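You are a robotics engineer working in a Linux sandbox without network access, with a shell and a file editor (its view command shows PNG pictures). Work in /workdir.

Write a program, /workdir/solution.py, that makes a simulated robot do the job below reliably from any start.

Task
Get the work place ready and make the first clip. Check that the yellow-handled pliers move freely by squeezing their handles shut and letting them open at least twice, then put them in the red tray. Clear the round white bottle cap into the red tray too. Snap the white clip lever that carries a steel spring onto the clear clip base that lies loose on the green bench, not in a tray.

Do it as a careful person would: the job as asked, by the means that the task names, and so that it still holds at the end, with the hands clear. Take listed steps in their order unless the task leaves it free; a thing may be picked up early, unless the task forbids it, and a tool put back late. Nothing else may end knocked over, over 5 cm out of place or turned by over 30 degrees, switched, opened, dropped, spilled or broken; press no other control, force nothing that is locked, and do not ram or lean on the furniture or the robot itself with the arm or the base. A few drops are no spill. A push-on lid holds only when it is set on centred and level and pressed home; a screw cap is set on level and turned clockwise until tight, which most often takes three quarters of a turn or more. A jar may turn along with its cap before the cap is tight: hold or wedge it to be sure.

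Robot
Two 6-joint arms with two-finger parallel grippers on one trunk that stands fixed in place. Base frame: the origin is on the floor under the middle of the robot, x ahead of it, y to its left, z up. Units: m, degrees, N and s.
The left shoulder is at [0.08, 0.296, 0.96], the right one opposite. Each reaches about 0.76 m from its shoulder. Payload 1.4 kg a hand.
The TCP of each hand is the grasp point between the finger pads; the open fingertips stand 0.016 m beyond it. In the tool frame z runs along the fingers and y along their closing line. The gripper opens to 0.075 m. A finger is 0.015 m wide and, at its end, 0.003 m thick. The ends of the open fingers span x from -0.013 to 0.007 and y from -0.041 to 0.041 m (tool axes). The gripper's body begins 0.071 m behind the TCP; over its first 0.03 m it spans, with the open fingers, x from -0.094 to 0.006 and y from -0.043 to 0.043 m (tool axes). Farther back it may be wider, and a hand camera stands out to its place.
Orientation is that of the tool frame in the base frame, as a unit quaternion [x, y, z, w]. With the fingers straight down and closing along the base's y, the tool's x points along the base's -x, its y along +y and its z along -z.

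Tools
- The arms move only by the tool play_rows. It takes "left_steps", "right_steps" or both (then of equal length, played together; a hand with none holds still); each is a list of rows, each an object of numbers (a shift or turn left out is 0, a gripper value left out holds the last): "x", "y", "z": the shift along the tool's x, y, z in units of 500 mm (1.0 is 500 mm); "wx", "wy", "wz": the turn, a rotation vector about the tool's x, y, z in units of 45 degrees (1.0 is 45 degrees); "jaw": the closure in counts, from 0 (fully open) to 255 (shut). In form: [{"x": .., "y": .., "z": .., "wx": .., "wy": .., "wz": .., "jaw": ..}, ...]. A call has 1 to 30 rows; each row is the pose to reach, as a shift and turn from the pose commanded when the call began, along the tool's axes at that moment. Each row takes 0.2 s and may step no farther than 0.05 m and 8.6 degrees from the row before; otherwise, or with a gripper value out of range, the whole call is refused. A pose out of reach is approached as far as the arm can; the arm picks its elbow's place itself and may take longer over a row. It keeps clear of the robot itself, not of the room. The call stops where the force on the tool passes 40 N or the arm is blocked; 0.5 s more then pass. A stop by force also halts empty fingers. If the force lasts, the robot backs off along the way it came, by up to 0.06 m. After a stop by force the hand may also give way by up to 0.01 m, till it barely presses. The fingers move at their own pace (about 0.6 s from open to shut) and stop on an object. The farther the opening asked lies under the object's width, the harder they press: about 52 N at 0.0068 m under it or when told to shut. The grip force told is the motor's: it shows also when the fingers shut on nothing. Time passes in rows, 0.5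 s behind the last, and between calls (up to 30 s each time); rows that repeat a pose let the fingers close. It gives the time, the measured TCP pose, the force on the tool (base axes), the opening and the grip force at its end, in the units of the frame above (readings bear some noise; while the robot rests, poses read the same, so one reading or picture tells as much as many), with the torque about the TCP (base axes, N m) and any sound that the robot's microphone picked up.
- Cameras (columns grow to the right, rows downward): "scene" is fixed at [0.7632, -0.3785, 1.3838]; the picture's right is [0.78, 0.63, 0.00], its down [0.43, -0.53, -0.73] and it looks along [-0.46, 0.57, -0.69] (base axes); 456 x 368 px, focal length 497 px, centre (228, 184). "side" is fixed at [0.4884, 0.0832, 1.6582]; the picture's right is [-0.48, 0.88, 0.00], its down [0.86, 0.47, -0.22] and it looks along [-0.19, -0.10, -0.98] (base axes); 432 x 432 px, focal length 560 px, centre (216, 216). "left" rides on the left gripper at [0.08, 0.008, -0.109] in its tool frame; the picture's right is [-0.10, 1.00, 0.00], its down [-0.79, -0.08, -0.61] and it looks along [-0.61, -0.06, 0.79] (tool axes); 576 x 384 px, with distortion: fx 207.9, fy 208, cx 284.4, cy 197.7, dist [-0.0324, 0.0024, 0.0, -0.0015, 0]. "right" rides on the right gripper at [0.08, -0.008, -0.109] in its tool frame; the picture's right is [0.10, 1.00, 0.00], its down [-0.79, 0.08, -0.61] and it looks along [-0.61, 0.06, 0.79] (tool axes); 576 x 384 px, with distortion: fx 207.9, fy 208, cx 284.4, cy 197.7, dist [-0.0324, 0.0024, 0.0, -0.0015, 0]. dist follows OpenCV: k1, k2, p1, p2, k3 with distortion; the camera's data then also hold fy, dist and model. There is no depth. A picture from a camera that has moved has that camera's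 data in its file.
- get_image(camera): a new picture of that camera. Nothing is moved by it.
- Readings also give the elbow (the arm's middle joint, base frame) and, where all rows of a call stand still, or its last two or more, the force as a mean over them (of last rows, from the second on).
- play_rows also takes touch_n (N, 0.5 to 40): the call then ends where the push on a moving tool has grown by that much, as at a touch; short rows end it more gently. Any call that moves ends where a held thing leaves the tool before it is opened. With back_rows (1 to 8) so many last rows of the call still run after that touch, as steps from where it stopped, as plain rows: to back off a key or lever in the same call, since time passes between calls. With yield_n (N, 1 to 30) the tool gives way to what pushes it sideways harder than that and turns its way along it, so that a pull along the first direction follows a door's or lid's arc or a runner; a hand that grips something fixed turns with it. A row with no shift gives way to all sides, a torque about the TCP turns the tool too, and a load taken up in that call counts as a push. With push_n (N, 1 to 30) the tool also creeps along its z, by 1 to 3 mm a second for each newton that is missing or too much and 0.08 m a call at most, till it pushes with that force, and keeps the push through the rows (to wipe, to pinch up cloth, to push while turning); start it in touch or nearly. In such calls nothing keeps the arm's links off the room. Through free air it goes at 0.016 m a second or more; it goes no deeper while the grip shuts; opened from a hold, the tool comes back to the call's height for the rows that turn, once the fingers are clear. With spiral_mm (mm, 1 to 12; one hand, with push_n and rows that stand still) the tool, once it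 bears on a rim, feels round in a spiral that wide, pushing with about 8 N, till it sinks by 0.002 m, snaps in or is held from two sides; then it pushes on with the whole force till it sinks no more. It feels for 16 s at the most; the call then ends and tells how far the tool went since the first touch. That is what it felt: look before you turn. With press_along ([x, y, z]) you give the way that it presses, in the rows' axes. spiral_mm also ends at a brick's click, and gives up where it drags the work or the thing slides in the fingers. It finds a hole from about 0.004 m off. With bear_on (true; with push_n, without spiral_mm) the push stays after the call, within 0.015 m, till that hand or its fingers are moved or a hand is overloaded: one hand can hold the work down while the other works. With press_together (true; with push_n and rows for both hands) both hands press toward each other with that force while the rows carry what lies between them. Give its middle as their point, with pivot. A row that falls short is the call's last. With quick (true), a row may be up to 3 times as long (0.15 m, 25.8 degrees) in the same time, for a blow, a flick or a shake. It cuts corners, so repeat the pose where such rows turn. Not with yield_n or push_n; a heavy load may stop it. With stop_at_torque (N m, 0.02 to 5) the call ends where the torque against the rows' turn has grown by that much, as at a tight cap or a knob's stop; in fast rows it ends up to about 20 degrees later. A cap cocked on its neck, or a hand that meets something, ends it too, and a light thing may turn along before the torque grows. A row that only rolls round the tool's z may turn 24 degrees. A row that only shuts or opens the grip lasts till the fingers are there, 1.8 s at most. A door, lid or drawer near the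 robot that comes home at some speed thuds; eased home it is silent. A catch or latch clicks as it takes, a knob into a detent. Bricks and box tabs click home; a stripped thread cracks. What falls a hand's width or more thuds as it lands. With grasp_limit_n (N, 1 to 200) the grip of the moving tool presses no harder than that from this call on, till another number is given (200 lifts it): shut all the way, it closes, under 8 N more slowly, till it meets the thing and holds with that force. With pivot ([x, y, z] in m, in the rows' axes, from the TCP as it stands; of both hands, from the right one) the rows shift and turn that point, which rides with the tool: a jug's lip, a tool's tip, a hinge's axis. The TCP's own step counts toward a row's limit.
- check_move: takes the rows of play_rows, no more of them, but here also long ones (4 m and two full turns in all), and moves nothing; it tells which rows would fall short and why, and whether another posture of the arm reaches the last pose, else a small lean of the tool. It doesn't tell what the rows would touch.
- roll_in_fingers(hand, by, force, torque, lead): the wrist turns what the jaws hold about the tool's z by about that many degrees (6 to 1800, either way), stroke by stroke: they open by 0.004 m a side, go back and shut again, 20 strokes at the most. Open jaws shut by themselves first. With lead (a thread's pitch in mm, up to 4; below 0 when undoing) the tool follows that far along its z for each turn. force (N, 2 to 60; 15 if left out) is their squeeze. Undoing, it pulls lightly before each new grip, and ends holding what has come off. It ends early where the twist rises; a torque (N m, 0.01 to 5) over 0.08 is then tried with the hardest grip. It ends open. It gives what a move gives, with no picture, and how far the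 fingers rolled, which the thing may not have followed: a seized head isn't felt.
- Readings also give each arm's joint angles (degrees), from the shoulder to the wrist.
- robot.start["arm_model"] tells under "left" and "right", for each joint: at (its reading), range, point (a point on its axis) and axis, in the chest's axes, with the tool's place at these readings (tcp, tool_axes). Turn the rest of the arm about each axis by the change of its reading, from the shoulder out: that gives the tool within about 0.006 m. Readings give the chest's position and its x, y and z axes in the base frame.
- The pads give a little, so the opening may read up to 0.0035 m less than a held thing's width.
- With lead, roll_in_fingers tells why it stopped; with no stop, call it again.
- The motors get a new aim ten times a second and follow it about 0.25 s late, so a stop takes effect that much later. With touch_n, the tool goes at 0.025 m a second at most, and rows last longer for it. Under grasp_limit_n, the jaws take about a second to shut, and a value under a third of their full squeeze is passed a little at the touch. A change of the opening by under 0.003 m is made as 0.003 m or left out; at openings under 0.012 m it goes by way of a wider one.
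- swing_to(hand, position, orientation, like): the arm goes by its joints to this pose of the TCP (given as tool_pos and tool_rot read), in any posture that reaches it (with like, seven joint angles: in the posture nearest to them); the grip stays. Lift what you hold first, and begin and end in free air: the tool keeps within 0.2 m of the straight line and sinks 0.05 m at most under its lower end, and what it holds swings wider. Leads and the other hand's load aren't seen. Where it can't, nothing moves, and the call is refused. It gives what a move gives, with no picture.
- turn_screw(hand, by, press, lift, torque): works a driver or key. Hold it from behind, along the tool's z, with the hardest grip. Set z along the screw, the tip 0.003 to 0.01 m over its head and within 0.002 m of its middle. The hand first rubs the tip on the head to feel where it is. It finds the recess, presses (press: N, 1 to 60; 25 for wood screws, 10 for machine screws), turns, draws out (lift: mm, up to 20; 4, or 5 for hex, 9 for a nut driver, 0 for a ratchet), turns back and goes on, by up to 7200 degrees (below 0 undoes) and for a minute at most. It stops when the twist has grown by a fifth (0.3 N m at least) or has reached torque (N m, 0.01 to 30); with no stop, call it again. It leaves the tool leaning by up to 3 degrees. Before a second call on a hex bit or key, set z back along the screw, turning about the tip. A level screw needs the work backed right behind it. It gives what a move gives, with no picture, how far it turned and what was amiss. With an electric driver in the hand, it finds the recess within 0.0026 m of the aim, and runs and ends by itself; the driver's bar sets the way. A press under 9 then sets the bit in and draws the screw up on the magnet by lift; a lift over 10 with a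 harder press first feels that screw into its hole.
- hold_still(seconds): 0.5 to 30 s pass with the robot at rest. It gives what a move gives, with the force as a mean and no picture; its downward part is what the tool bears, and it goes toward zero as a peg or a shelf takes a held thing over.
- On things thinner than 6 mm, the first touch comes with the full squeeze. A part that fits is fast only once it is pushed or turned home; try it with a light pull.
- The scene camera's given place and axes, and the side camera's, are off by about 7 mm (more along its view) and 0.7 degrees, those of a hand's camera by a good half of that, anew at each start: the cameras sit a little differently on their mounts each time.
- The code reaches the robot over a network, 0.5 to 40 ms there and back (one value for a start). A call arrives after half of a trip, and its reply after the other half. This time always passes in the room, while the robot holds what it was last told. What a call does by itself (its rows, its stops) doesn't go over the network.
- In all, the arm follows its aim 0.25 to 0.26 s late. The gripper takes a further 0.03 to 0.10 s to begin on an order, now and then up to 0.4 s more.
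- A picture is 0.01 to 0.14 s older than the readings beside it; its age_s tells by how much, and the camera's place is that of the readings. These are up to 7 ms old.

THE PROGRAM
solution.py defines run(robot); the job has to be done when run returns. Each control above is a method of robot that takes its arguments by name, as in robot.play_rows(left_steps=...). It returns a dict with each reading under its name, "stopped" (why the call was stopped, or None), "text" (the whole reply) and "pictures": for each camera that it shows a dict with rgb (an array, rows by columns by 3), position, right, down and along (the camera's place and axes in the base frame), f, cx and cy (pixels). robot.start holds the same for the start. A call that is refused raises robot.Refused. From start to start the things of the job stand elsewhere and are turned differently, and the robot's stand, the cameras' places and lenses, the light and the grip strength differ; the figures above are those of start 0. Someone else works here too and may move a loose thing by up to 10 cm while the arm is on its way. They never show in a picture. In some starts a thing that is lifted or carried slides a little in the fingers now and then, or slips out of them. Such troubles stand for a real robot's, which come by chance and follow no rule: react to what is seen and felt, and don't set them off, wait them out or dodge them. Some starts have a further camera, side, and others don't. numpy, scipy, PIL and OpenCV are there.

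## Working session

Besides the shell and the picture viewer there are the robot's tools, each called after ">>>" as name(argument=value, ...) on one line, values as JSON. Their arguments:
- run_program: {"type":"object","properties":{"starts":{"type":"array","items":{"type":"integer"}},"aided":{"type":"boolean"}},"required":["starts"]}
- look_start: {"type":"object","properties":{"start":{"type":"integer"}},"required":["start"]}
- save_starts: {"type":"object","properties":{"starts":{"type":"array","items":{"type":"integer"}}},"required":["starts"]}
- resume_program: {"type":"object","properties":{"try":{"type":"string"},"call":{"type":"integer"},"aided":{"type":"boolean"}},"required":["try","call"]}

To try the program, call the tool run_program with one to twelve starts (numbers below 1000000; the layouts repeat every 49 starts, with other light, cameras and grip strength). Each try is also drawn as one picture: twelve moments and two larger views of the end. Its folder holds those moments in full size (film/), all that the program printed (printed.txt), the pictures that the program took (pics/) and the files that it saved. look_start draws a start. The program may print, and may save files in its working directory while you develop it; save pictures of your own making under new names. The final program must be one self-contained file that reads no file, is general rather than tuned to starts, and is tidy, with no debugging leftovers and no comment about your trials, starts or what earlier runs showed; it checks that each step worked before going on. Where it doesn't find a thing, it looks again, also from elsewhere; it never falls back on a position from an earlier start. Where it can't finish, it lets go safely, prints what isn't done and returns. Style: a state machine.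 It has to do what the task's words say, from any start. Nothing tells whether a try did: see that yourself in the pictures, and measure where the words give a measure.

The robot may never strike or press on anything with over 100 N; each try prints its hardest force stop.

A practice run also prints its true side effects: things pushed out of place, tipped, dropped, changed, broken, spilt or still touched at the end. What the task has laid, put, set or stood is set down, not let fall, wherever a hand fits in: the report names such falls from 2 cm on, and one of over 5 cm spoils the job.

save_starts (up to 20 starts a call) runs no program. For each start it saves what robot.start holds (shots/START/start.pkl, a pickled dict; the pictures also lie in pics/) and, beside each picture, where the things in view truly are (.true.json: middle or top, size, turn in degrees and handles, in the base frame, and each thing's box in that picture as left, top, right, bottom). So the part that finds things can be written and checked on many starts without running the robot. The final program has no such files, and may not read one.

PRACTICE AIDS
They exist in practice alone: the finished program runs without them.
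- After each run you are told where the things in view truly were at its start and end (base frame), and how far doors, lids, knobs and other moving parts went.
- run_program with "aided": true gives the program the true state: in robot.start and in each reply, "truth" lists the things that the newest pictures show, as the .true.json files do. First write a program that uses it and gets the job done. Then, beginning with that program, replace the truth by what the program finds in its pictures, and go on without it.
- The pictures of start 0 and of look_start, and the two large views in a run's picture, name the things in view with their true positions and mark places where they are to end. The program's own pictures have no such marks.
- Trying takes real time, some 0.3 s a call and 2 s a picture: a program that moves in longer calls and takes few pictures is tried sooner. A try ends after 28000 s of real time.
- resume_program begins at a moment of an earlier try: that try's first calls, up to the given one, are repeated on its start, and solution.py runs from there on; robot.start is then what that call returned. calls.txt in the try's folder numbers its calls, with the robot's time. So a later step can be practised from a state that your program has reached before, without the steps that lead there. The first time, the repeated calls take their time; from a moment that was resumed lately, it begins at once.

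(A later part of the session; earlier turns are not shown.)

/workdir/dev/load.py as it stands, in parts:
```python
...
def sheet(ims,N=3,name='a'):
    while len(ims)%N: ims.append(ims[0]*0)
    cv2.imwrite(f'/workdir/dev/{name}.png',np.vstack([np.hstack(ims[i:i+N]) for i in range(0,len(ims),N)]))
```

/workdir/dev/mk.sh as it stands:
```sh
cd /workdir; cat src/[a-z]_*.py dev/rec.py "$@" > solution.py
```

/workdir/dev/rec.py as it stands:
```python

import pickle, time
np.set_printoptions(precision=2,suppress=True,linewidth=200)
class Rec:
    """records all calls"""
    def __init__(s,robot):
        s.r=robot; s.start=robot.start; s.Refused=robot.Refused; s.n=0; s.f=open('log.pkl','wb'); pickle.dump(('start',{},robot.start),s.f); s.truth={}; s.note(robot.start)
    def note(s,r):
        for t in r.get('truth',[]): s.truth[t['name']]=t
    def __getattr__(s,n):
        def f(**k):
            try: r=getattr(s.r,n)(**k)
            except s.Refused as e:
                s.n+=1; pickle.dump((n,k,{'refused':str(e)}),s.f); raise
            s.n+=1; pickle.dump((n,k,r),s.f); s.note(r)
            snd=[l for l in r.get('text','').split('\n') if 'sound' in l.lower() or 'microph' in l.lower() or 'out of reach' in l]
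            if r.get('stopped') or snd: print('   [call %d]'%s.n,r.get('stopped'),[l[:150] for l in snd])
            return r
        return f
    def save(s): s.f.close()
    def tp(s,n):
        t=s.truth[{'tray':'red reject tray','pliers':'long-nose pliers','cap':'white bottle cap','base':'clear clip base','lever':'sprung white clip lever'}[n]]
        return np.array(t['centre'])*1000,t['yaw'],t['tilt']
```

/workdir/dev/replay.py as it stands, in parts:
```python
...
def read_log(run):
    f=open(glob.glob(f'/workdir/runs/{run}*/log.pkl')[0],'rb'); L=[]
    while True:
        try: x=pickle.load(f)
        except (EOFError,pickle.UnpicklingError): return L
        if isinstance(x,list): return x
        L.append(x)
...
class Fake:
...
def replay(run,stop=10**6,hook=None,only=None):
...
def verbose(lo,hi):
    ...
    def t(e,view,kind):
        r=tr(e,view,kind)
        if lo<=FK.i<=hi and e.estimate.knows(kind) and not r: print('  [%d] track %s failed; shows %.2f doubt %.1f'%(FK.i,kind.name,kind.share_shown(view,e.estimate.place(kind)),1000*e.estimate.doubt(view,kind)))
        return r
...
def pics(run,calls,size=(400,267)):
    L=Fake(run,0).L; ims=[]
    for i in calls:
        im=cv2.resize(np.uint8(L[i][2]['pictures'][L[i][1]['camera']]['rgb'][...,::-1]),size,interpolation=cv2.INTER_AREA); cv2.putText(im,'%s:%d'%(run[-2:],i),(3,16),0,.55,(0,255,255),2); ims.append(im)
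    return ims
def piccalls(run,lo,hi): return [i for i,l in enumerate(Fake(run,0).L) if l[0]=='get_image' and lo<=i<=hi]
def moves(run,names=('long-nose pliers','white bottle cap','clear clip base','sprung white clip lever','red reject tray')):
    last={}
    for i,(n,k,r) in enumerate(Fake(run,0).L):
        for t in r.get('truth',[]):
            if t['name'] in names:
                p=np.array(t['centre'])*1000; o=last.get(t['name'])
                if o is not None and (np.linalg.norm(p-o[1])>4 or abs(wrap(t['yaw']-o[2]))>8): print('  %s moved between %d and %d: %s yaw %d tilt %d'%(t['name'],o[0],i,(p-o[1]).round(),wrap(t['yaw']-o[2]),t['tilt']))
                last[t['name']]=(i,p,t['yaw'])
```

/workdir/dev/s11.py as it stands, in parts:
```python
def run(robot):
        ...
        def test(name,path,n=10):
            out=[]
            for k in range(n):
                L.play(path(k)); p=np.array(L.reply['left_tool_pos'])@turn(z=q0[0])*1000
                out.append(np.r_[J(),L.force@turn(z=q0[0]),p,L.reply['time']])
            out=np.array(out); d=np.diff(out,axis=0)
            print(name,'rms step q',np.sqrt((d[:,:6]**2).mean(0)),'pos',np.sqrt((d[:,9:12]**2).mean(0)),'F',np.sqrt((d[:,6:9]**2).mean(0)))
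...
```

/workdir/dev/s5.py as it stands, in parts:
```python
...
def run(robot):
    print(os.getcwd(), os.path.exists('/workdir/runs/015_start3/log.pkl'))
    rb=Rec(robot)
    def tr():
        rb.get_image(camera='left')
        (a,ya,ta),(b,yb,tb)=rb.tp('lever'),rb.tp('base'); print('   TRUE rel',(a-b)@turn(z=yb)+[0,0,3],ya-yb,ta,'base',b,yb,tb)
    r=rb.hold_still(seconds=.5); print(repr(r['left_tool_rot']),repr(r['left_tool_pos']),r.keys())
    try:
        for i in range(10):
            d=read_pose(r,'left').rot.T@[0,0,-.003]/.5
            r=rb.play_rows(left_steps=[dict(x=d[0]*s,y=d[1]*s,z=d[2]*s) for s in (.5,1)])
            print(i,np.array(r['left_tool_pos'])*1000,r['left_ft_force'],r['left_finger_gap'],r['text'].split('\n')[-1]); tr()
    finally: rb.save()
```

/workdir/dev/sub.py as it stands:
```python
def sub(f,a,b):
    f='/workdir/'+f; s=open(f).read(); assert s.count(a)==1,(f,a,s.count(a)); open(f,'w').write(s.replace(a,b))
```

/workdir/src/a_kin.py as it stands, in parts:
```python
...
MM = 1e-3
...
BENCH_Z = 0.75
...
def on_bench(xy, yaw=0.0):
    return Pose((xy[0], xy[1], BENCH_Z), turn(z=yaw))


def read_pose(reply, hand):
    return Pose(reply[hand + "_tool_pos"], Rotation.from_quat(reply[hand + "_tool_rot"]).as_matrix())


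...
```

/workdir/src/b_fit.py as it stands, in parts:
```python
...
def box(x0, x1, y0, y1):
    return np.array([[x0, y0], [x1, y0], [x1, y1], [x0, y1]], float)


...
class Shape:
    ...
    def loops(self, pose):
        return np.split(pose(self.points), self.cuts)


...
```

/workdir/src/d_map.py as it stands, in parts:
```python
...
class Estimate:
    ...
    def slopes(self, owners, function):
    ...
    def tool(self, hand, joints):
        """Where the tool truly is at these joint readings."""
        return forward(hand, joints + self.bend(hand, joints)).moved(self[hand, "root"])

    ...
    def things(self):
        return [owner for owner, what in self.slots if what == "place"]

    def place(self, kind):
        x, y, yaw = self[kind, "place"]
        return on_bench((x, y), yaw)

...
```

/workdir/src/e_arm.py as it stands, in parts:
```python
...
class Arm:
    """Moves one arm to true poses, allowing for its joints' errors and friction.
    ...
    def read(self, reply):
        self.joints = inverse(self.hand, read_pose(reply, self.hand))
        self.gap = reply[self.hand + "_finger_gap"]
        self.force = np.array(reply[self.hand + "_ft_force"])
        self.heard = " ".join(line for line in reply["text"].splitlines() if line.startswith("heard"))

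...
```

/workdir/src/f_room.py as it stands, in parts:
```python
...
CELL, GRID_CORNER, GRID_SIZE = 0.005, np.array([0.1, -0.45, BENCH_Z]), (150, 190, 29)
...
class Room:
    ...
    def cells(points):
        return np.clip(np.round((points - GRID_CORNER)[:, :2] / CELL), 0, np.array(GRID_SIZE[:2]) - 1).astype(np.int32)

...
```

```bash
cd /workdir; ls -l --time-style=full-iso runs/037*/dbg.txt | cut -c24-
```

```text
t  2793 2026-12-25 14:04:33.498139526 +0000 runs/037_start14/dbg.txt
t  2183 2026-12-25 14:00:32.910129378 +0000 runs/037_start4/dbg.txt
t  3210 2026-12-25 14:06:17.746143923 +0000 runs/037_start5/dbg.txt
t  3512 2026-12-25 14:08:34.274149681 +0000 runs/037_start6/dbg.txt
t  3543 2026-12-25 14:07:02.886145827 +0000 runs/037_start7/dbg.txt
t 24557 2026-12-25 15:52:09.674411837 +0000 runs/037_start8/dbg.txt
```

```bash
cd /workdir; python3 - <<'E'
exec(open('dev/sub.py').read())
sub('dev/rec.py',"            try: r=getattr","            if time.time()-s.t0>globals().get('WALL',1380): raise RuntimeError('wall limit')\n            try: r=getattr")
sub('dev/rec.py',"s.n=0;","s.n=0; s.t0=time.time();")
E
for s in 4 5 6 7; do echo "== $s"; grep -v -e lowered -e press -e reached -e 'set down' -e lined runs/037_start$s/dbg.txt | cut -c1-130 | awk '!s[substr($0,index($0,"]"))]++' | head -32; done
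```

```text
== 4
[16] survey 11s ['tray [-6. -5.] 0', 'pliers [ -8. -15.] -3', 'cap [-5. -5.] 0', 'base [-5. -6.] -1', 'lever [-3. -4.] -1']
[16] choose pliers left ease 11.8 face 0 lean 10 bank 0
Setback in checking the pliers: the pliers is not where it was
[25] found pliers [ -8. -15.] -3 True
[62] confirmed pliers [-10. -15.] -3 true z,tilt 755.0 0
[62] choose pliers right ease 6.4 face 0 lean 38 bank 6 goal [ 501. -103.] 173
[82] took pliers gap 16.3 held [ 5.34  0.   20.  ]
[100] confirmed pliers [-11. -18.] -5 true z,tilt 772.0 15
[100] choose cap right ease 4.7 face -120 lean 28 bank 0 goal [ 509. -132.] 60
[134] took cap gap 27.8 held [ 1.55  0.   20.08]
[158] confirmed cap [-9. -8.] 0 true z,tilt 759.0 0
[158] choose lever left ease 12.0 face 0 lean 18 bank 0
[158] relay 0.9s base none
[158] relay 1.0s base none
[158] relay 1.1s base none
Not done: snapping the lever onto the base
== 5
[16] survey 11s ['tray [-2.  0.] 0', 'pliers [12.  3.] -5', 'cap [-1.  1.] 0', 'lever [-3. -0.] 1', 'base [-3. -0.] -0']
[16] choose pliers right ease 11.8 face 0 lean 10 bank 0
[41] confirmed pliers [11.  2.] -3 true z,tilt 755.0 0
[41] choose pliers right ease 9.6 face 180 lean 10 bank 0 goal [ 586. -166.] 50
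[61] took pliers gap 16.3 held [-1.37  0.   18.83]
[79] confirmed pliers [-7.  7.] -3 true z,tilt 771.0 16
[79] relay 3.0s cap right ease 1.7 face -150 lean 38 bank 0 goal [600. -50.] 0
Setback in putting the cap in the tray: the cap is not where it was
[90] found cap [ 1. -1.] 0 True
[103] relay 2.8s cap right ease 1.4 face -150 lean 38 bank 0 goal [600. -50.] 0
[116] found cap [-1. -1.] 0 True
[116] relay 2.9s cap right ease 1.8 face -150 lean 38 bank 0 goal [600. -50.] 0
[129] found cap [-0. -1.] 0 True
[129] relay 2.7s cap right ease 1.7 face -150 lean 38 bank 0 goal [600. -50.] 0
[142] relay 2.8s cap right ease 1.7 face -150 lean 38 bank 0 goal [600. -50.] 0
[148] choose lever left ease 12.0 face 0 lean 18 bank 0
[148] choose base left ease 12.0 face 0 lean 5 bank 0
[167] took lever gap 14.3 held [ 6.1   0.   14.53]
[174] behind gap 14.3 held [ 7.1   0.23 14.44] q [-30.  33. 109.  33.  -7. -57.] T [-1.  1.  8.] -2 2|0
[188]   down [-3.61 -0.16  3.86] Fz 4.0 T [-3.  1.  4.] -2 1|1
[211]   down [-1.08 -0.62  3.49] Fz 3.3 T [-0. -0.  4.] -3 3|2
[243]   down [-1.18 -0.15  3.18] Fz 4.4 T [-1. -0.  3.] -2 6|0
[251]   down [-1.54 -1.03  4.55] Fz 4.6 T [-1. -1.  4.] -3 6|0
[256] behind gap 14.2 held [ 6.48  0.18 14.35] q [-30.  34. 109.  33.  -7. -56.] T [-0.  2.  7.] -2 6|0
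[277]   IN after 4 [-0.07 -0.93  1.86]
Not done: putting the cap in the tray
== 6
[16] survey 10s ['tray [-3. -2.] 0', 'pliers [  7. -12.] -3', 'cap [-2. -4.] 0', 'base [-1. -4.] 0', 'lever [-1. -2.] -0']
[16] choose pliers right ease 11.8 face 0 lean 10 bank 0
[44] confirmed pliers [  0. -14.] -3 true z,tilt 755.0 0
[44] choose pliers right ease 10.2 face 0 lean 30 bank 0 goal [ 560. -204.] 158
[64] took pliers gap 16.4 held [ 3.86  0.   19.11]
[89] confirmed pliers [-16. -18.] -4 true z,tilt 772.0 15
[89] relay 2.6s cap right ease 3.7 face -150 lean 38 bank 0 goal [ 575. -125.] 0
Setback in putting the cap in the tray: the cap is not where it was
[112] found cap [-11.  -7.] 0 True
[112] relay 2.7s cap right ease 3.7 face -150 lean 38 bank 0 goal [ 575. -125.] 0
[136] found cap [-10.  -7.] 0 True
[136] relay 2.7s cap right ease 3.7 face -150 lean 38 bank 0 goal [ 575. -125.] -60
[162] found cap [-11.  -6.] 0 True
[162] relay 2.8s cap right ease 3.7 face -150 lean 38 bank 0 goal [ 575. -125.] 0
[185] found cap [-10.  -6.] 0 True
[231] choose lever left ease 12.0 face 0 lean 18 bank 0
[231] relay 1.1s base right ease 10.5 face 180 lean 20 bank 0 goal [375.   0.] 30
Setback in snapping the lever onto the base: the base is not where it was
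[238] found base [-9. -3.] -2 True
[238] relay 1.1s base right ease 9.6 face 180 lean 38 bank 0 goal [375.  25.] 30
[256] took base gap 13.8 held [-0.43  0.   22.58]
[269] confirmed base [-10.  -4.] 0 true z,tilt 753.0 0
[269] choose base left ease 12.0 face 0 lean 5 bank 0
[291] took lever gap 16.1 held [ 5.99  0.   14.59]
[297] behind gap 16.1 held [ 5.37 -0.06 14.52] q [ -42.   44.   91.   49.   -7. -105.] T [ 1. -0.  8.] 1 2|0
[305]   down [-3.27 -2.27  4.04] Fz 3.5 T [-3. -2.  4.] 0 1|0
[320]   IN after 1 [-0.15  1.02  1.62]
Not done: putting the cap in the tray
== 7
[16] survey 13s ['tray [-3. -1.] 0', 'pliers [4. 6.] -2', 'cap [-3. -2.] 0', 'base [-3. -2.] 0', 'lever [-3. -2.] 0']
[16] choose pliers right ease 11.8 face 0 lean 10 bank 0
[62] confirmed pliers [2. 8.] -3 true z,tilt 755.0 0
[62] choose pliers right ease 11.8 face 180 lean 10 bank 0 goal [535. -88.] 86
[77] took pliers gap 16.1 held [-1.16  0.   19.08]
[103] confirmed pliers [-20.   3.] -6 true z,tilt 772.0 15
[103] relay 2.8s cap left ease 3.0 face 120 lean 38 bank 0 goal [550.  25.] 0
Setback in putting the cap in the tray: the cap is not where it was
[112] found cap [-6. -1.] 0 True
[112] relay 2.8s cap left ease -0.6 face 120 lean 38 bank 0 goal [525.  25.] 0
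[112] choose cap left ease -0.9 face 120 lean 38 bank 0 goal [ 505. -103.] 20
[131] found cap [-116.  174.] 0 True
[131] relay 2.7s cap left ease 2.9 face 150 lean 15 bank 0 goal [425. 150.] 0
Setback in putting the cap in the tray: the fingers missed the cap
[161] found cap [-6.  0.] 0 True
[161] relay 2.8s cap right ease 1.4 face -150 lean 28 bank 0 goal [550.  25.] 0
[161] choose cap right ease 1.4 face -150 lean 28 bank 0 goal [ 504. -108.] 0
[172] relay 2.7s cap right ease 1.4 face -150 lean 28 bank 0 goal [550.  25.] 0
[172] choose cap right ease 1.4 face -150 lean 28 bank 0 goal [507. -97.] 0
[183] found cap [-6.  1.] 0 True
[183] relay 2.6s cap right ease 1.3 face -150 lean 28 bank 0 goal [550.  25.] 0
[183] choose cap right ease 1.3 face -150 lean 28 bank 0 goal [507. -96.] 0
[187] choose lever left ease 12.0 face 0 lean 18 bank 0
[187] choose base left ease 8.3 face 0 lean 5 bank 0
Setback in snapping the lever onto the base: the lever is not where it was
[194] found lever [-8.  2.] 1 True
[220] took lever gap 14.3 held [ 5.81  0.   14.74]
[227] behind gap 14.3 held [ 6.59 -0.03 14.46] q [-24.  54.  72.  50.   3.  62.] T [ 4. -1.  7.] -1 3|0
[238]   down [-4.43  0.9   3.81] Fz 2.0 T [-3.  1.  3.] -1 3|3
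[263]   down [-0.75  0.6   4.34] Fz 2.6 T [-0. -0.  4.] 1 2|4
[270]   down [-1.55  1.49  4.  ] Fz 2.6 T [-0.  1.  4.] 1 2|1
[276]   IN after 3 [-0.01 -2.7   1.18]
```

```bash
cd /workdir; echo == 8; grep -v -e lowered -e reached -e 'set down' -e lined runs/037_start8/dbg.txt | cut -c1-120 | awk '!s[substr($0,index($0,"]"))]++' | head -64; cat > dev/r1.py <<'E'
exec(open('/workdir/dev/replay.py').read())
print(piccalls('037_start5',79,104),piccalls('037_start6',89,113),piccalls('037_start7',103,162),piccalls('037_start4',16,26),piccalls('037_start8',16,60))
E
python3 dev/r1.py
```

```text
== 8
[16] survey 10s ['tray [ 3. -6.] 0', 'pliers [  6. -17.] -2', 'cap [ 4. -5.] 0', 'base [ 4. -5.] -0', 'lever [ 2. -4.] -
[16] choose pliers left ease 11.8 face 0 lean 10 bank 0
Setback in checking the pliers: the fingers did not get down beside the pliers
[97] choose pliers right ease 11.8 face 0 lean 10 bank 0 goal [ 492. -191.] -102
[121] took pliers gap 16.2 held [ 2.34  0.   17.89]
[134] confirmed pliers [ 12. -10.] -3 true z,tilt 772.0 15
[134] relay 2.7s cap right ease 3.5 face 180 lean 28 bank 0 goal [525. -75.] 60
[134] choose cap right ease 2.7 face 180 lean 28 bank 0 goal [ 506. -223.] -80
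Setback in putting the cap in the tray: the cap is not where it was
[145] found cap [ 1. -2.] 0 True
[145] relay 2.7s cap right ease 3.4 face 180 lean 28 bank 0 goal [ 525. -100.] 30
[170] took cap gap 27.7 held [ 1.7   0.   19.28]
[196] confirmed cap [  7. -24.] 0 true z,tilt 785.0 15
[196] relay 2.4s lever left ease 10.2 face 0 lean 30 bank 0 goal [425. 150.] 150
[224] took lever gap 16.9 held [ 3.11  0.   15.18]
[237] confirmed lever [-1.  1.] -0 true z,tilt 754.0 13
[237] choose lever left ease 12.0 face 0 lean 18 bank 0
[237] relay 1.5s base left ease 1.7 face 0 lean 30 bank 0 goal [450. 100.] -120
[255] took base gap 13.6 held [ 6.16  0.   17.49]
[266] confirmed base [-2.  2.] -0 true z,tilt 753.0 0
[266] choose base left ease 12.0 face 0 lean 5 bank 0
[288] took lever gap 16.2 held [ 6.03  0.   14.65]
[295] behind gap 16.2 held [ 5.93  0.96 14.44] q [-23.  49.  81.  48.   6.  78.] T [-2. -0.  6.] -4 2|0
[311]   down [-5.03 -0.32  3.93] Fz 3.9 T [-6.  1.  3.] -4 3|3
[339]   down [-0.9   0.72  4.85] Fz 3.3 T [-2.  2.  4.] -4 3|0
[346]   down [-0.71  0.65  5.05] Fz 2.6 T [-2.  2.  4.] -4 3|0
[373]   down [-0.04  0.5   4.92] Fz 4.3 T [-0.  2.  4.] -4 3|0
[377] behind gap 16.2 held [ 5.89  0.63 14.46] q [-23.  49.  82.  48.   6.  79.] T [-3. -1.  5.] -3 3|0
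[404]   down [0.05 0.48 4.89] Fz 3.7 T [-0.  2.  4.] -3 3|0
[414]   down [-1.22  0.65  4.69] Fz 3.3 T [-1.  1.  4.] -2 3|2
[442]   down [0.16 1.   3.65] Fz 3.3 T [0. 0. 4.] 2 3|1
[447] behind gap 16.2 held [ 5.84  0.45 14.4 ] q [-23.  49.  81.  48.   7.  79.] T [-3. -3.  5.] 3 2|0
[474]   down [0.34 0.89 3.91] Fz 2.9 T [ 1. -0.  4.] 4 3|1
[502]   down [-1.9   1.19  4.32] Fz 3.9 T [-2. -0.  4.] 5 3|2
[527]   down [-0.29  1.06  3.84] Fz 2.8 T [-1. -0.  4.] 4 3|2
[537] behind gap 16.2 held [ 6.28  0.66 14.09] q [-22.  49.  82.  48.   6.  76.] T [-3. -2.  7.] -2 2|0
[559]   down [-1.03  0.77  4.81] Fz 3.6 T [-3.  1.  3.] 0 3|3
[564]   down [-1.06  0.73  4.61] Fz 3.9 T [-3.  1.  3.] 0 3|3
[573]   down [-0.55  1.1   4.85] Fz 4.5 T [-1.  1.  4.] 1 3|0
[582] behind gap 16.2 held [ 6.74  0.56 13.85] q [-23.  50.  80.  48.   6.  74.] T [-5. -2.  5.] -2 2|0
[590]   down [-1.21  0.14  5.07] Fz 3.3 T [-2.  0.  3.] -2 3|3
[617]   down [-0.01 -0.02  4.97] Fz 5.3 T [-1.  1.  4.] -3 3|3
[644]   down [-1.03  0.96  5.14] Fz 4.5 T [-3.  1.  5.] -1 4|0
[648] behind gap 16.2 held [ 6.71  0.3  13.7 ] q [-23.  50.  80.  48.   6.  76.] T [-3. -2.  5.] 2 2|0
[675]   down [-0.74  0.07  4.78] Fz 4.0 T [-2. -0.  4.] 3 2|2
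[682]   down [-0.4   0.97  5.09] Fz 2.5 T [-2.  1.  4.] 4 3|2
[709]   down [-1.62  0.34  5.23] Fz 3.3 T [-3.  1.  4.] 3 2|2
[715] behind gap 16.2 held [ 6.93  0.51 13.56] q [-24.  51.  78.  49.   6.  70.] T [-3.  1.  5.] -3 2|0
[742]   down [-0.04  0.5   5.56] Fz 2.8 T [-2.  1.  3.] -3 2|0
[769]   down [-0.17  0.56  5.25] Fz 5.0 T [-1.  0.  3.] -3 2|0
[789]   down [-1.31  0.23  5.39] Fz 3.6 T [-2.  1.  4.] -2 2|2
[793] behind gap 16.2 held [ 6.98  0.32 13.55] q [-23.  51.  79.  49.   6.  71.] T [-4. -2.  5.] -1 2|0
[820]   down [ 1.29 -0.8   2.84] Fz 3.1 T [-0. -1.  2.] -1 3|3
[839]   down [-1.57  0.76  5.25] Fz 2.8 T [-3.  0.  3.] 3 6|3
[866]   down [-0.66 -0.41  5.12] Fz 3.6 T [-2. -1.  4.] 2 4|3
[874] behind gap 16.2 held [ 6.69  0.22 13.41] q [-22.  53.  74.  51.   6.  70.] T [-5. -2.  5.] 0 1|0
Setback in snapping the lever onto the base: the lever did not snap onto the base
[883] choose base left ease 9.5 face 0 lean 5 bank 0
[901] took lever gap 16.1 held [ 5.86  0.   14.47]
[910] behind gap 16.1 held [ 6.2   0.08 14.29] q [-22.  52.  75.  51.   6.  72.] T [-3. -1. 11.] 1 1|0
[920]   down [-3.53  0.94  3.92] Fz 3.1 T [-4.  0.  4.] 1 1|1
[929]   down [-1.16  0.39  3.9 ] Fz 2.5 T [-1.  0.  4.] 1 1|1
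[956]   down [-1.35  1.24  3.89] Fz 4.1 T [-1.  0.  4.] 3 1|1
[984]   down [-0.86  0.09  4.  ] Fz 2.4 T [-1.  0.  4.] 2 1|1
[79, 81, 83, 88, 90, 94, 96, 101, 103] [89, 91, 93, 95, 102, 110, 112] [103, 107, 109, 112, 114, 116, 118, 125, 131, 133, 135, 137, 141, 145, 159, 161] [16, 20, 22, 25] [16, 20, 22, 24, 32, 34, 36, 47, 49, 51, 60]
```

```bash
cd /workdir; cat > dev/r1.py <<'E'
exec(open('/workdir/dev/replay.py').read())
sheet(pics('037_start5',[81,83,96])+pics('037_start6',[91,95,102])+pics('037_start7',[107,109,118,131])+pics('037_start4',[20,22]),4)
import io,contextlib
for run,lo,hi,w in (('037_start5',80,84,'cap'),('037_start6',90,103,'cap'),('037_start7',104,132,'cap'),('037_start4',17,23,'pliers')):
    exec(open('/workdir/dev/replay.py').read()); verbose(lo,hi)
    b=io.StringIO()
    with contextlib.redirect_stdout(b): replay(run,hi)
    print(run); print('\n'.join(l for l in b.getvalue().splitlines() if w in l)); moves(run,['white bottle cap']) if run[-1]=='7' else 0
E
python3 dev/r1.py
```

```text
Traceback (most recent call last):
  File "/workdir/dev/r1.py", line 7, in <module>
    with contextlib.redirect_stdout(b): replay(run,hi)
                                        ~~~~~~^^^^^^^^
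  File "<string>", line 33, in replay
  File "<string>", line 14, in __init__
  File "<string>", line 4, in read_log
IndexError: list index out of range
```

View /workdir/dev/a.png

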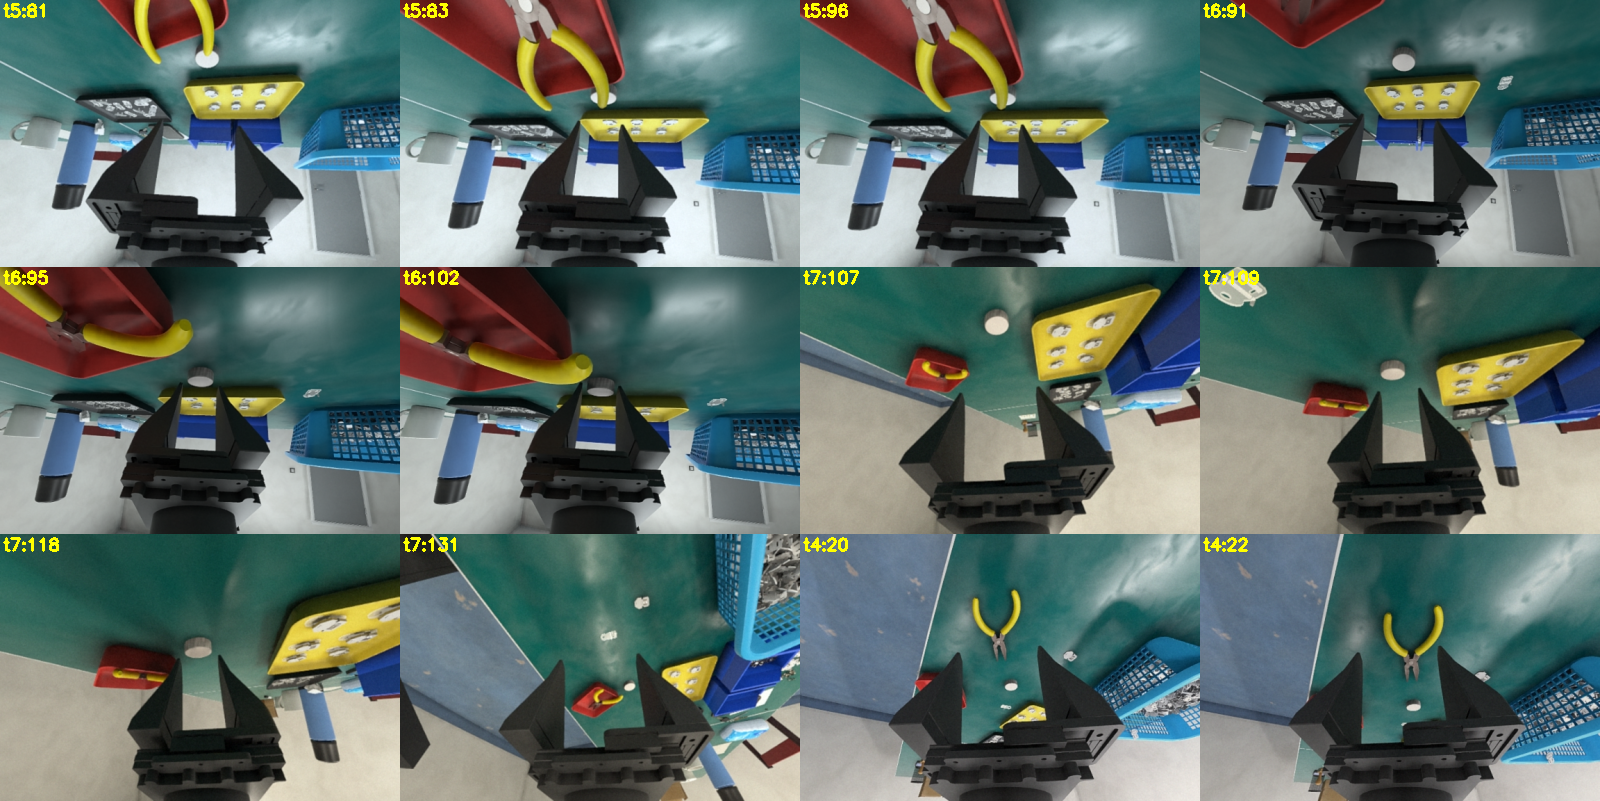

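```bash
cd /workdir; sed -i "s#/workdir/runs/{run}\*/log.pkl#/workdir/runs/{run}/log.pkl#" dev/replay.py; head -14 runs/037_start8/dbg.txt | tail -11; sed -n '/took cap/,/confirmed cap/p' runs/037_start8/dbg.txt; grep -h lowered runs/037_start{4,5,6,7,14}/dbg.txt | awk '{printf "%s %s %s; ", $3,$4,$7}'; cat > dev/r1.py <<'E'
exec(open('/workdir/dev/replay.py').read())
print(piccalls('037_start8',165,200))
L=read_log('037_start8')
for i in list(range(24,32))+list(range(172,195)):
    n,k,r=L[i]
    if n!='play_rows': continue
    h='left' if 'left_steps' in k else 'right'; T={t['name']:t for t in r['truth']}
    print(i,len(k[h+'_steps']),'z %.1f'%(r[h+'_tool_pos'][2]*1000),'F',r[h+'_ft_force'],'gap %.1f'%(r[h+'_finger_gap']*1000),T.get('white bottle cap',{}).get('centre') if i>100 else '')
moves('037_start8',['small blue basket'])
sheet(pics('037_start8',[22,24,172,196]),4)
E
python3 dev/r1.py; ls runs/037_start8/film
```

```text
Setback in checking the pliers: the fingers did not get down beside the pliers
[30] choose pliers left ease 11.8 face 0 lean 10 bank 0
[42]   lowered True 5.4 above, Fz 6.9
Setback in checking the pliers: the fingers did not get down beside the pliers
[45] choose pliers left ease 11.8 face 0 lean 10 bank 0
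[55]   lowered True 5.3 above, Fz 7.8
Setback in checking the pliers: the fingers did not get down beside the pliers
[58] choose pliers left ease 11.8 face 0 lean 10 bank 0
[68]   lowered True 5.2 above, Fz 8.3
Setback in checking the pliers: the fingers did not get down beside the pliers
[71] choose pliers left ease 11.8 face 0 lean 10 bank 0
[170] took cap gap 27.7 held [ 1.7   0.   19.28]
[190]   lowered True 5.1 above, Fz 4.3
[193] set down cap
[196] confirmed cap [  7. -24.] 0 true z,tilt 785.0 15
True -2.5 6.0; True -1.2 5.1; True -1.0 5.2; True -1.0 4.7; True -2.6 4.5; True -1.8 4.4; True 0.0 5.1; True -0.4 3.6; True -0.9 4.5; True -3.2 5.1; True -0.8 5.5; True -2.3 4.6; True -0.6 6.1; True -0.8 5.2; True -1.0 5.7; True -0.4 4.6; True -0.9 4.6; True -0.8 3.8; True 0.3 5.0; True -0.6 5.7; True -1.0 4.5; True -2.8 4.9; True -0.5 4.7; True -3.6 4.5; True 0.0 3.8; True -1.6 4.5; True -1.1 4.0; True -0.8 5.8; True -1.0 4.7; True 1.3 4.0; True -0.2 4.9; True 3.2 4.5; True -1.6 4.8; True -1.6 4.0; True -0.4 3.9; True 0.6 4.1; True -1.9 3.9; [165, 172, 196, 200]
25 1 z 776.0 F [-2.2, 0.8, 2.1] gap 75.0 
26 1 z 775.3 F [-1.1, 0.7, -0.4] gap 75.0 
27 5 z 767.8 F [-1.0, 2.6, 6.7] gap 74.8 
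28 1 z 768.7 F [-2.3, 2.4, 1.5] gap 75.0 
29 3 z 768.7 F [-0.4, 0.3, 1.2] gap 75.0 
30 6 z 813.4 F [-0.2, 0.4, -3.2] gap 75.0 
31 5 z 850.0 F [-1.3, 2.1, -0.8] gap 75.0 
173 1 z 799.5 F [2.1, 2.0, 2.2] gap 27.7 [0.503, -0.219, 0.789]
174 1 z 798.7 F [-1.6, 0.5, 2.5] gap 27.7 [0.503, -0.219, 0.788]
175 1 z 799.3 F [1.9, 0.9, -0.3] gap 27.7 [0.503, -0.219, 0.788]
176 1 z 799.0 F [4.8, 2.7, 1.3] gap 27.7 [0.504, -0.219, 0.788]
177 5 z 795.2 F [-1.0, 1.6, 8.9] gap 27.6 [0.505, -0.219, 0.786]
178 1 z 794.4 F [-2.0, 0.9, 9.9] gap 27.6 [0.505, -0.219, 0.785]
179 1 z 793.4 F [-3.9, 0.8, 11.9] gap 27.7 [0.506, -0.219, 0.785]
180 1 z 791.3 F [-4.8, -1.2, 12.3] gap 27.7 [0.507, -0.219, 0.785]
181 1 z 790.7 F [-4.9, -0.5, 14.7] gap 27.9 [0.508, -0.219, 0.785]
182 1 z 776.5 F [-1.5, 1.1, 10.2] gap 27.7 [0.509, -0.218, 0.785]
183 1 z 775.2 F [2.2, 1.9, 8.8] gap 27.9 [0.51, -0.218, 0.785]
184 1 z 777.0 F [9.9, 3.3, 0.9] gap 27.7 [0.509, -0.218, 0.785]
185 1 z 776.6 F [6.2, 3.1, 2.3] gap 27.7 [0.509, -0.218, 0.785]
186 1 z 776.6 F [4.1, 0.5, 2.4] gap 27.7 [0.508, -0.218, 0.785]
187 1 z 776.8 F [-1.4, -0.5, 2.2] gap 27.7 [0.503, -0.217, 0.785]
188 1 z 776.7 F [-4.1, -1.1, 3.7] gap 27.7 [0.503, -0.217, 0.785]
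189 1 z 776.8 F [2.0, 1.4, 2.5] gap 27.7 [0.503, -0.217, 0.785]
190 3 z 776.3 F [-3.1, 0.4, 4.3] gap 27.7 [0.503, -0.217, 0.785]
191 1 z 777.4 F [0.7, -0.3, 0.6] gap 27.7 [0.502, -0.217, 0.786]
192 3 z 777.3 F [-3.6, -1.2, 0.4] gap 37.7 [0.503, -0.217, 0.785]
193 6 z 820.6 F [-1.1, -1.4, -1.9] gap 37.7 [0.503, -0.217, 0.785]
194 3 z 872.3 F [-0.7, -0.2, -1.8] gap 37.7 [0.503, -0.217, 0.785]
00_0s.png
01_49s.png
02_106s.png
03_171s.png
04_272s.png
05_419s.png
06_638s.png
07_784s.png
08_965s.png
09_1186s.png
10_1536s.png
11_1793s.png
```

View /workdir/dev/a.png

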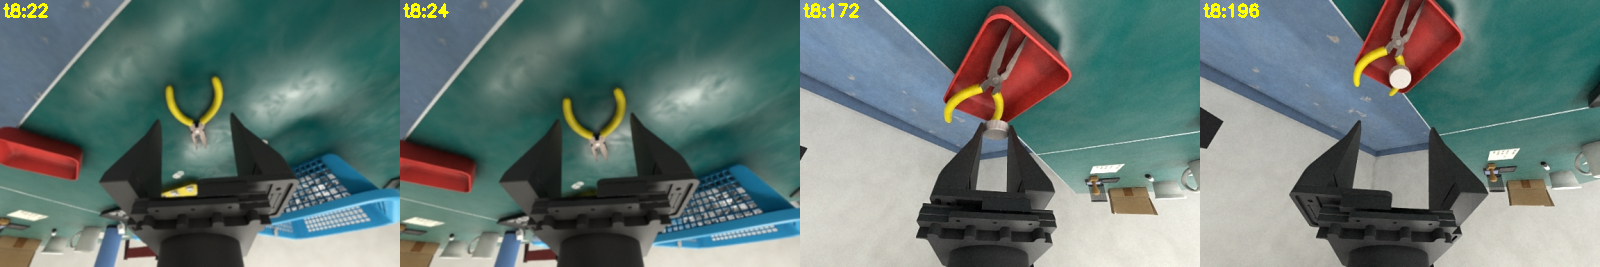

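```bash
cd /workdir; sed -n '/relay.*lever/,/took lever/p' runs/037_start8/dbg.txt | head -5; cat > dev/r1.py <<'E'
exec(open('/workdir/dev/replay.py').read())
old=Arm.lower_onto
def lo(a,h,**k):
    r=old(a,h,**k); E=a.estimate
    tips=np.array([[6,s*a.gap*500,17] for s in (1,-1)])*MM
    f=lambda: a.tool(tips)[:,2]
    v,S=E.slopes((a.hand,),f); sd=np.sqrt(np.diag(S@E.cov@S.T))*1000
    print(FK.i,a.hand,'tips',(v-.75)*1000,'sd',sd,'zero',E[a.hand,'zero'],'sag',E[a.hand,'sag'],'root',E[a.hand,'root']*1000,'cam',E[a.hand,'camera']*[1e3,1e3,1e3,1,1,1]); return r
Arm.lower_onto=lo
replay('037_start8',290)
L=read_log('037_start8')
last=None
for i,(n,k,r) in enumerate(L):
    for t in r.get('truth',[]):
        if t['name']=='small blue basket' and t['centre']!=last: last=t['centre']; print(i,last,[r.get('left_ft_force'),r.get('left_tool_pos')])
E
python3 dev/r1.py
```

```text
[196] relay 2.4s lever left ease 10.2 face 0 lean 30 bank 0 goal [425. 150.] 150
[211]   lowered True 1.7 above, Fz 6.2
[221] reached lever miss [0.08 0.36 0.03] q [-29.  34. 113.  23.  30.  71.]
[224] took lever gap 16.9 held [ 3.11  0.   15.18]
27 left tips [5.21 5.37] sd [1.47 1.58] zero [ 0.1  -0.57  0.21  0.73 -1.18  1.03] sag [ 0.   -0.07 -0.    0.04 -0.07  0.  ] root [2.09 0.09 1.71] cam [-0.98  4.88 -5.22 -0.19 -0.06 -0.08]
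Setback in checking the pliers: the fingers did not get down beside the pliers
42 left tips [5.65 5.28] sd [1.38 1.49] zero [ 0.17 -0.5   0.24  0.77 -1.29  0.97] sag [ 0.   -0.06 -0.04  0.04 -0.08  0.  ] root [ 2.31 -0.    2.24] cam [-0.96  4.81 -5.2  -0.22 -0.08 -0.09]
Setback in checking the pliers: the fingers did not get down beside the pliers
55 left tips [4.95 5.69] sd [1.34 1.45] zero [ 0.22 -0.44  0.23  0.81 -1.35  0.93] sag [ 0.   -0.04 -0.05  0.04 -0.09  0.  ] root [ 2.48 -0.11  2.48] cam [-0.94  4.75 -5.18 -0.24 -0.09 -0.09]
Setback in checking the pliers: the fingers did not get down beside the pliers
68 left tips [4.97 5.45] sd [1.31 1.42] zero [ 0.23 -0.41  0.21  0.85 -1.39  0.91] sag [ 0.   -0.04 -0.06  0.04 -0.09  0.  ] root [ 2.6  -0.09  2.57] cam [-0.94  4.72 -5.18 -0.25 -0.1  -0.09]
Setback in checking the pliers: the fingers did not get down beside the pliers
80 left tips [4.98 5.08] sd [1.28 1.39] zero [ 0.25 -0.39  0.22  0.84 -1.41  0.87] sag [ 0.   -0.03 -0.05  0.04 -0.09  0.  ] root [ 2.71 -0.13  2.74] cam [-0.94  4.73 -5.17 -0.24 -0.1  -0.09]
Setback in checking the pliers: the fingers did not get down beside the pliers
94 left tips [4.93 5.32] sd [1.26 1.37] zero [ 0.26 -0.4   0.24  0.86 -1.45  0.86] sag [ 0.   -0.04 -0.02  0.04 -0.09  0.  ] root [ 2.88 -0.12  2.71] cam [-0.93  4.73 -5.15 -0.25 -0.11 -0.09]
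Setback in checking the pliers: the fingers did not get down beside the pliers
110 right tips [0.47 0.48] sd [1.6  1.56] zero [ 0.46 -0.34 -0.57  0.04 -1.65  1.66] sag [ 0.    0.76  0.05  0.08 -0.03  0.  ] root [ 0.28 -1.12  2.41] cam [ 7.69  1.84 -5.3   0.03  0.05 -0.02]
128 right tips [13.54 13.42] sd [1.48 1.5 ] zero [ 0.44 -0.36 -0.71  0.1  -1.63  1.74] sag [ 0.    0.9  -0.    0.1  -0.04  0.  ] root [ 0.15 -0.95  1.94] cam [ 7.84  1.89 -5.3   0.05 -0.01 -0.  ]
Setback in putting the cap in the tray: the cap is not where it was
156 right tips [-1.07 -0.88] sd [0.94 0.99] zero [ 0.55  0.08 -0.34 -0.09 -1.38  1.67] sag [ 0.    0.4  -0.2   0.01 -0.03  0.  ] root [ 0.8  -2.41  1.96] cam [ 7.91  2.04 -5.82  0.1   0.01  0.02]
190 right tips [9.01 9.1 ] sd [1.16 1.15] zero [ 0.56  0.08 -0.35 -0.13 -1.4   1.66] sag [ 0.    0.41 -0.19  0.06 -0.02  0.  ] root [ 0.72 -2.39  1.94] cam [ 7.86  2.04 -5.85  0.1   0.03  0.02]
211 left tips [1.72 1.78] sd [0.89 0.91] zero [ 0.26 -1.13  1.02  1.05 -1.24  0.94] sag [ 0.   -0.47 -0.12  0.1   0.67  0.  ] root [ 2.78  3.34 -3.2 ] cam [-0.41  4.65 -5.68 -0.27 -0.16 -0.14]
231 left tips [-0.94 -0.99] sd [0.73 0.76] zero [ 0.28 -1.03  0.84  1.5  -1.48  0.88] sag [ 0.   -0.53 -0.52  0.12  0.41  0.  ] root [ 3.28  3.88 -5.9 ] cam [-0.26  4.56 -6.34 -0.29 -0.26 -0.18]
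245 left tips [0.77 0.87] sd [0.73 0.71] zero [ 0.71 -1.4   0.24  1.3  -1.63  0.47] sag [ 0.    0.6  -0.2   0.22  0.29  0.  ] root [ 1.65  3.04 -3.77] cam [ 0.71  4.46 -7.88 -0.36 -0.38 -0.18]
260 left tips [0.62 0.55] sd [0.7 0.7] zero [ 0.67 -1.75  0.44  1.36 -1.64  0.51] sag [ 0.    0.97 -0.43  0.05  0.3   0.  ] root [ 2.4   2.61 -3.69] cam [ 0.68  4.53 -8.03 -0.32 -0.39 -0.21]
276 left tips [-0.56 -0.57] sd [0.66 0.67] zero [ 0.65 -1.73  0.68  0.91 -1.63  0.53] sag [ 0.    0.92 -0.23  0.01  0.28  0.  ] root [ 2.62  2.43 -3.06] cam [ 1.07  4.39 -9.04 -0.36 -0.41 -0.19]
stopped: end 290
6 [0.548, 0.371, 0.801] [[-5.1, 2.1, -0.2], [0.4217, 0.097, 0.8962]]
887 [0.55, 0.374, 0.801] [None, None]
1488 [0.552, 0.376, 0.801] [None, None]
```

```bash
cd /workdir; cat >> dev/replay.py <<'E'
def roommap(job,K=3):
    R=job.room; H=np.zeros(GRID_SIZE[:2]); d=R.solid.data; c=R.cells(d); np.maximum.at(H,tuple(c.T),d[:,2]-BENCH_Z+.005)
    im=cv2.applyColorMap(np.uint8(np.clip(H/.145*255,0,255)),cv2.COLORMAP_JET); im[H==0]=(60,60,60); im[(H==0)&(R.elbow_room>0)]=(200,200,200)
    im=cv2.resize(im,None,fx=K,fy=K,interpolation=cv2.INTER_NEAREST)
    px=lambda p:(((p-GRID_CORNER)[...,:2]/CELL+.5)*K)[...,::-1].round().astype(np.int32)
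    for k in job.estimate.things():
        for c in k.shape.loops(job.estimate.place(k)@k.rest): cv2.polylines(im,[np.ascontiguousarray(px(c))],True,(0,0,0))
    return im,px
E
cat > dev/r1.py <<'E'
exec(open('/workdir/dev/replay.py').read())
import io,contextlib
ims=[]
for run in ('037_start8','037_start4','037_start14'):
    with contextlib.redirect_stdout(io.StringIO()): job=replay(run,17)
    im,px=roommap(job); T={}
    for l in FK.L[:17]:
        for t in l[2].get('truth',[]): T[t['name']]=t
    for n in ('small blue basket','yellow parts tray'):
        if n in T:
            t=T[n]; s=np.array(t['size'])/2; print(n,t['size']); cv2.polylines(im,[np.ascontiguousarray(px(on_bench(t['centre'],t['yaw'])(np.c_[box(-s[0],s[0],-s[1],s[1]),np.zeros(4)])))],True,(255,0,255))
    ims.append(im)
sheet(ims)
L=read_log('037_start8')
for i in range(874,888):
    n,k,r=L[i]
    if n=='play_rows': print(i,len(k['left_steps']),r['left_tool_pos'],r['left_ft_force'],(read_pose(r,'left').rot[:,0]).round(2))
E
python3 dev/r1.py
```

```text
small blue basket [0.25, 0.33, 0.102]
yellow parts tray [0.17, 0.125, 0.018]
small blue basket [0.25, 0.33, 0.102]
yellow parts tray [0.17, 0.125, 0.018]
yellow parts tray [0.17, 0.125, 0.018]
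874 3 [0.474, 0.1067, 0.7745] [7.2, -3.4, -1.1] [-0.66 -0.74 -0.11]
875 11 [0.4288, 0.1229, 0.8104] [3.9, -1.5, 0.5] [-0.95  0.02 -0.32]
876 2 [0.4288, 0.1223, 0.7756] [-1.8, 1.6, 2.5] [-0.94  0.02 -0.33]
877 1 [0.4284, 0.1211, 0.7761] [-0.5, 1.3, -0.6] [-0.95  0.02 -0.33]
878 1 [0.4294, 0.1214, 0.7763] [-2.7, 2.3, -0.4] [-0.94  0.02 -0.33]
879 1 [0.43, 0.1213, 0.7745] [-6.3, 4.3, 1.8] [-0.94  0.02 -0.33]
880 3 [0.4297, 0.1227, 0.7692] [-1.2, 0.5, 5.8] [-0.94  0.02 -0.33]
881 1 [0.4302, 0.1228, 0.7701] [-0.5, 1.3, 0.1] [-0.94  0.02 -0.33]
882 3 [0.4301, 0.1227, 0.77] [-0.4, 0.3, 0.4] [-0.94  0.02 -0.33]
883 6 [0.4313, 0.1229, 0.8145] [3.5, -1.3, -3.2] [-0.94  0.02 -0.33]
884 5 [0.4288, 0.123, 0.8571] [0.2, -0.5, 0.2] [-0.94  0.02 -0.33]
886 3 [0.4278, 0.123, 0.8058] [2.0, -2.4, 0.2] [-0.95  0.02 -0.32]
```

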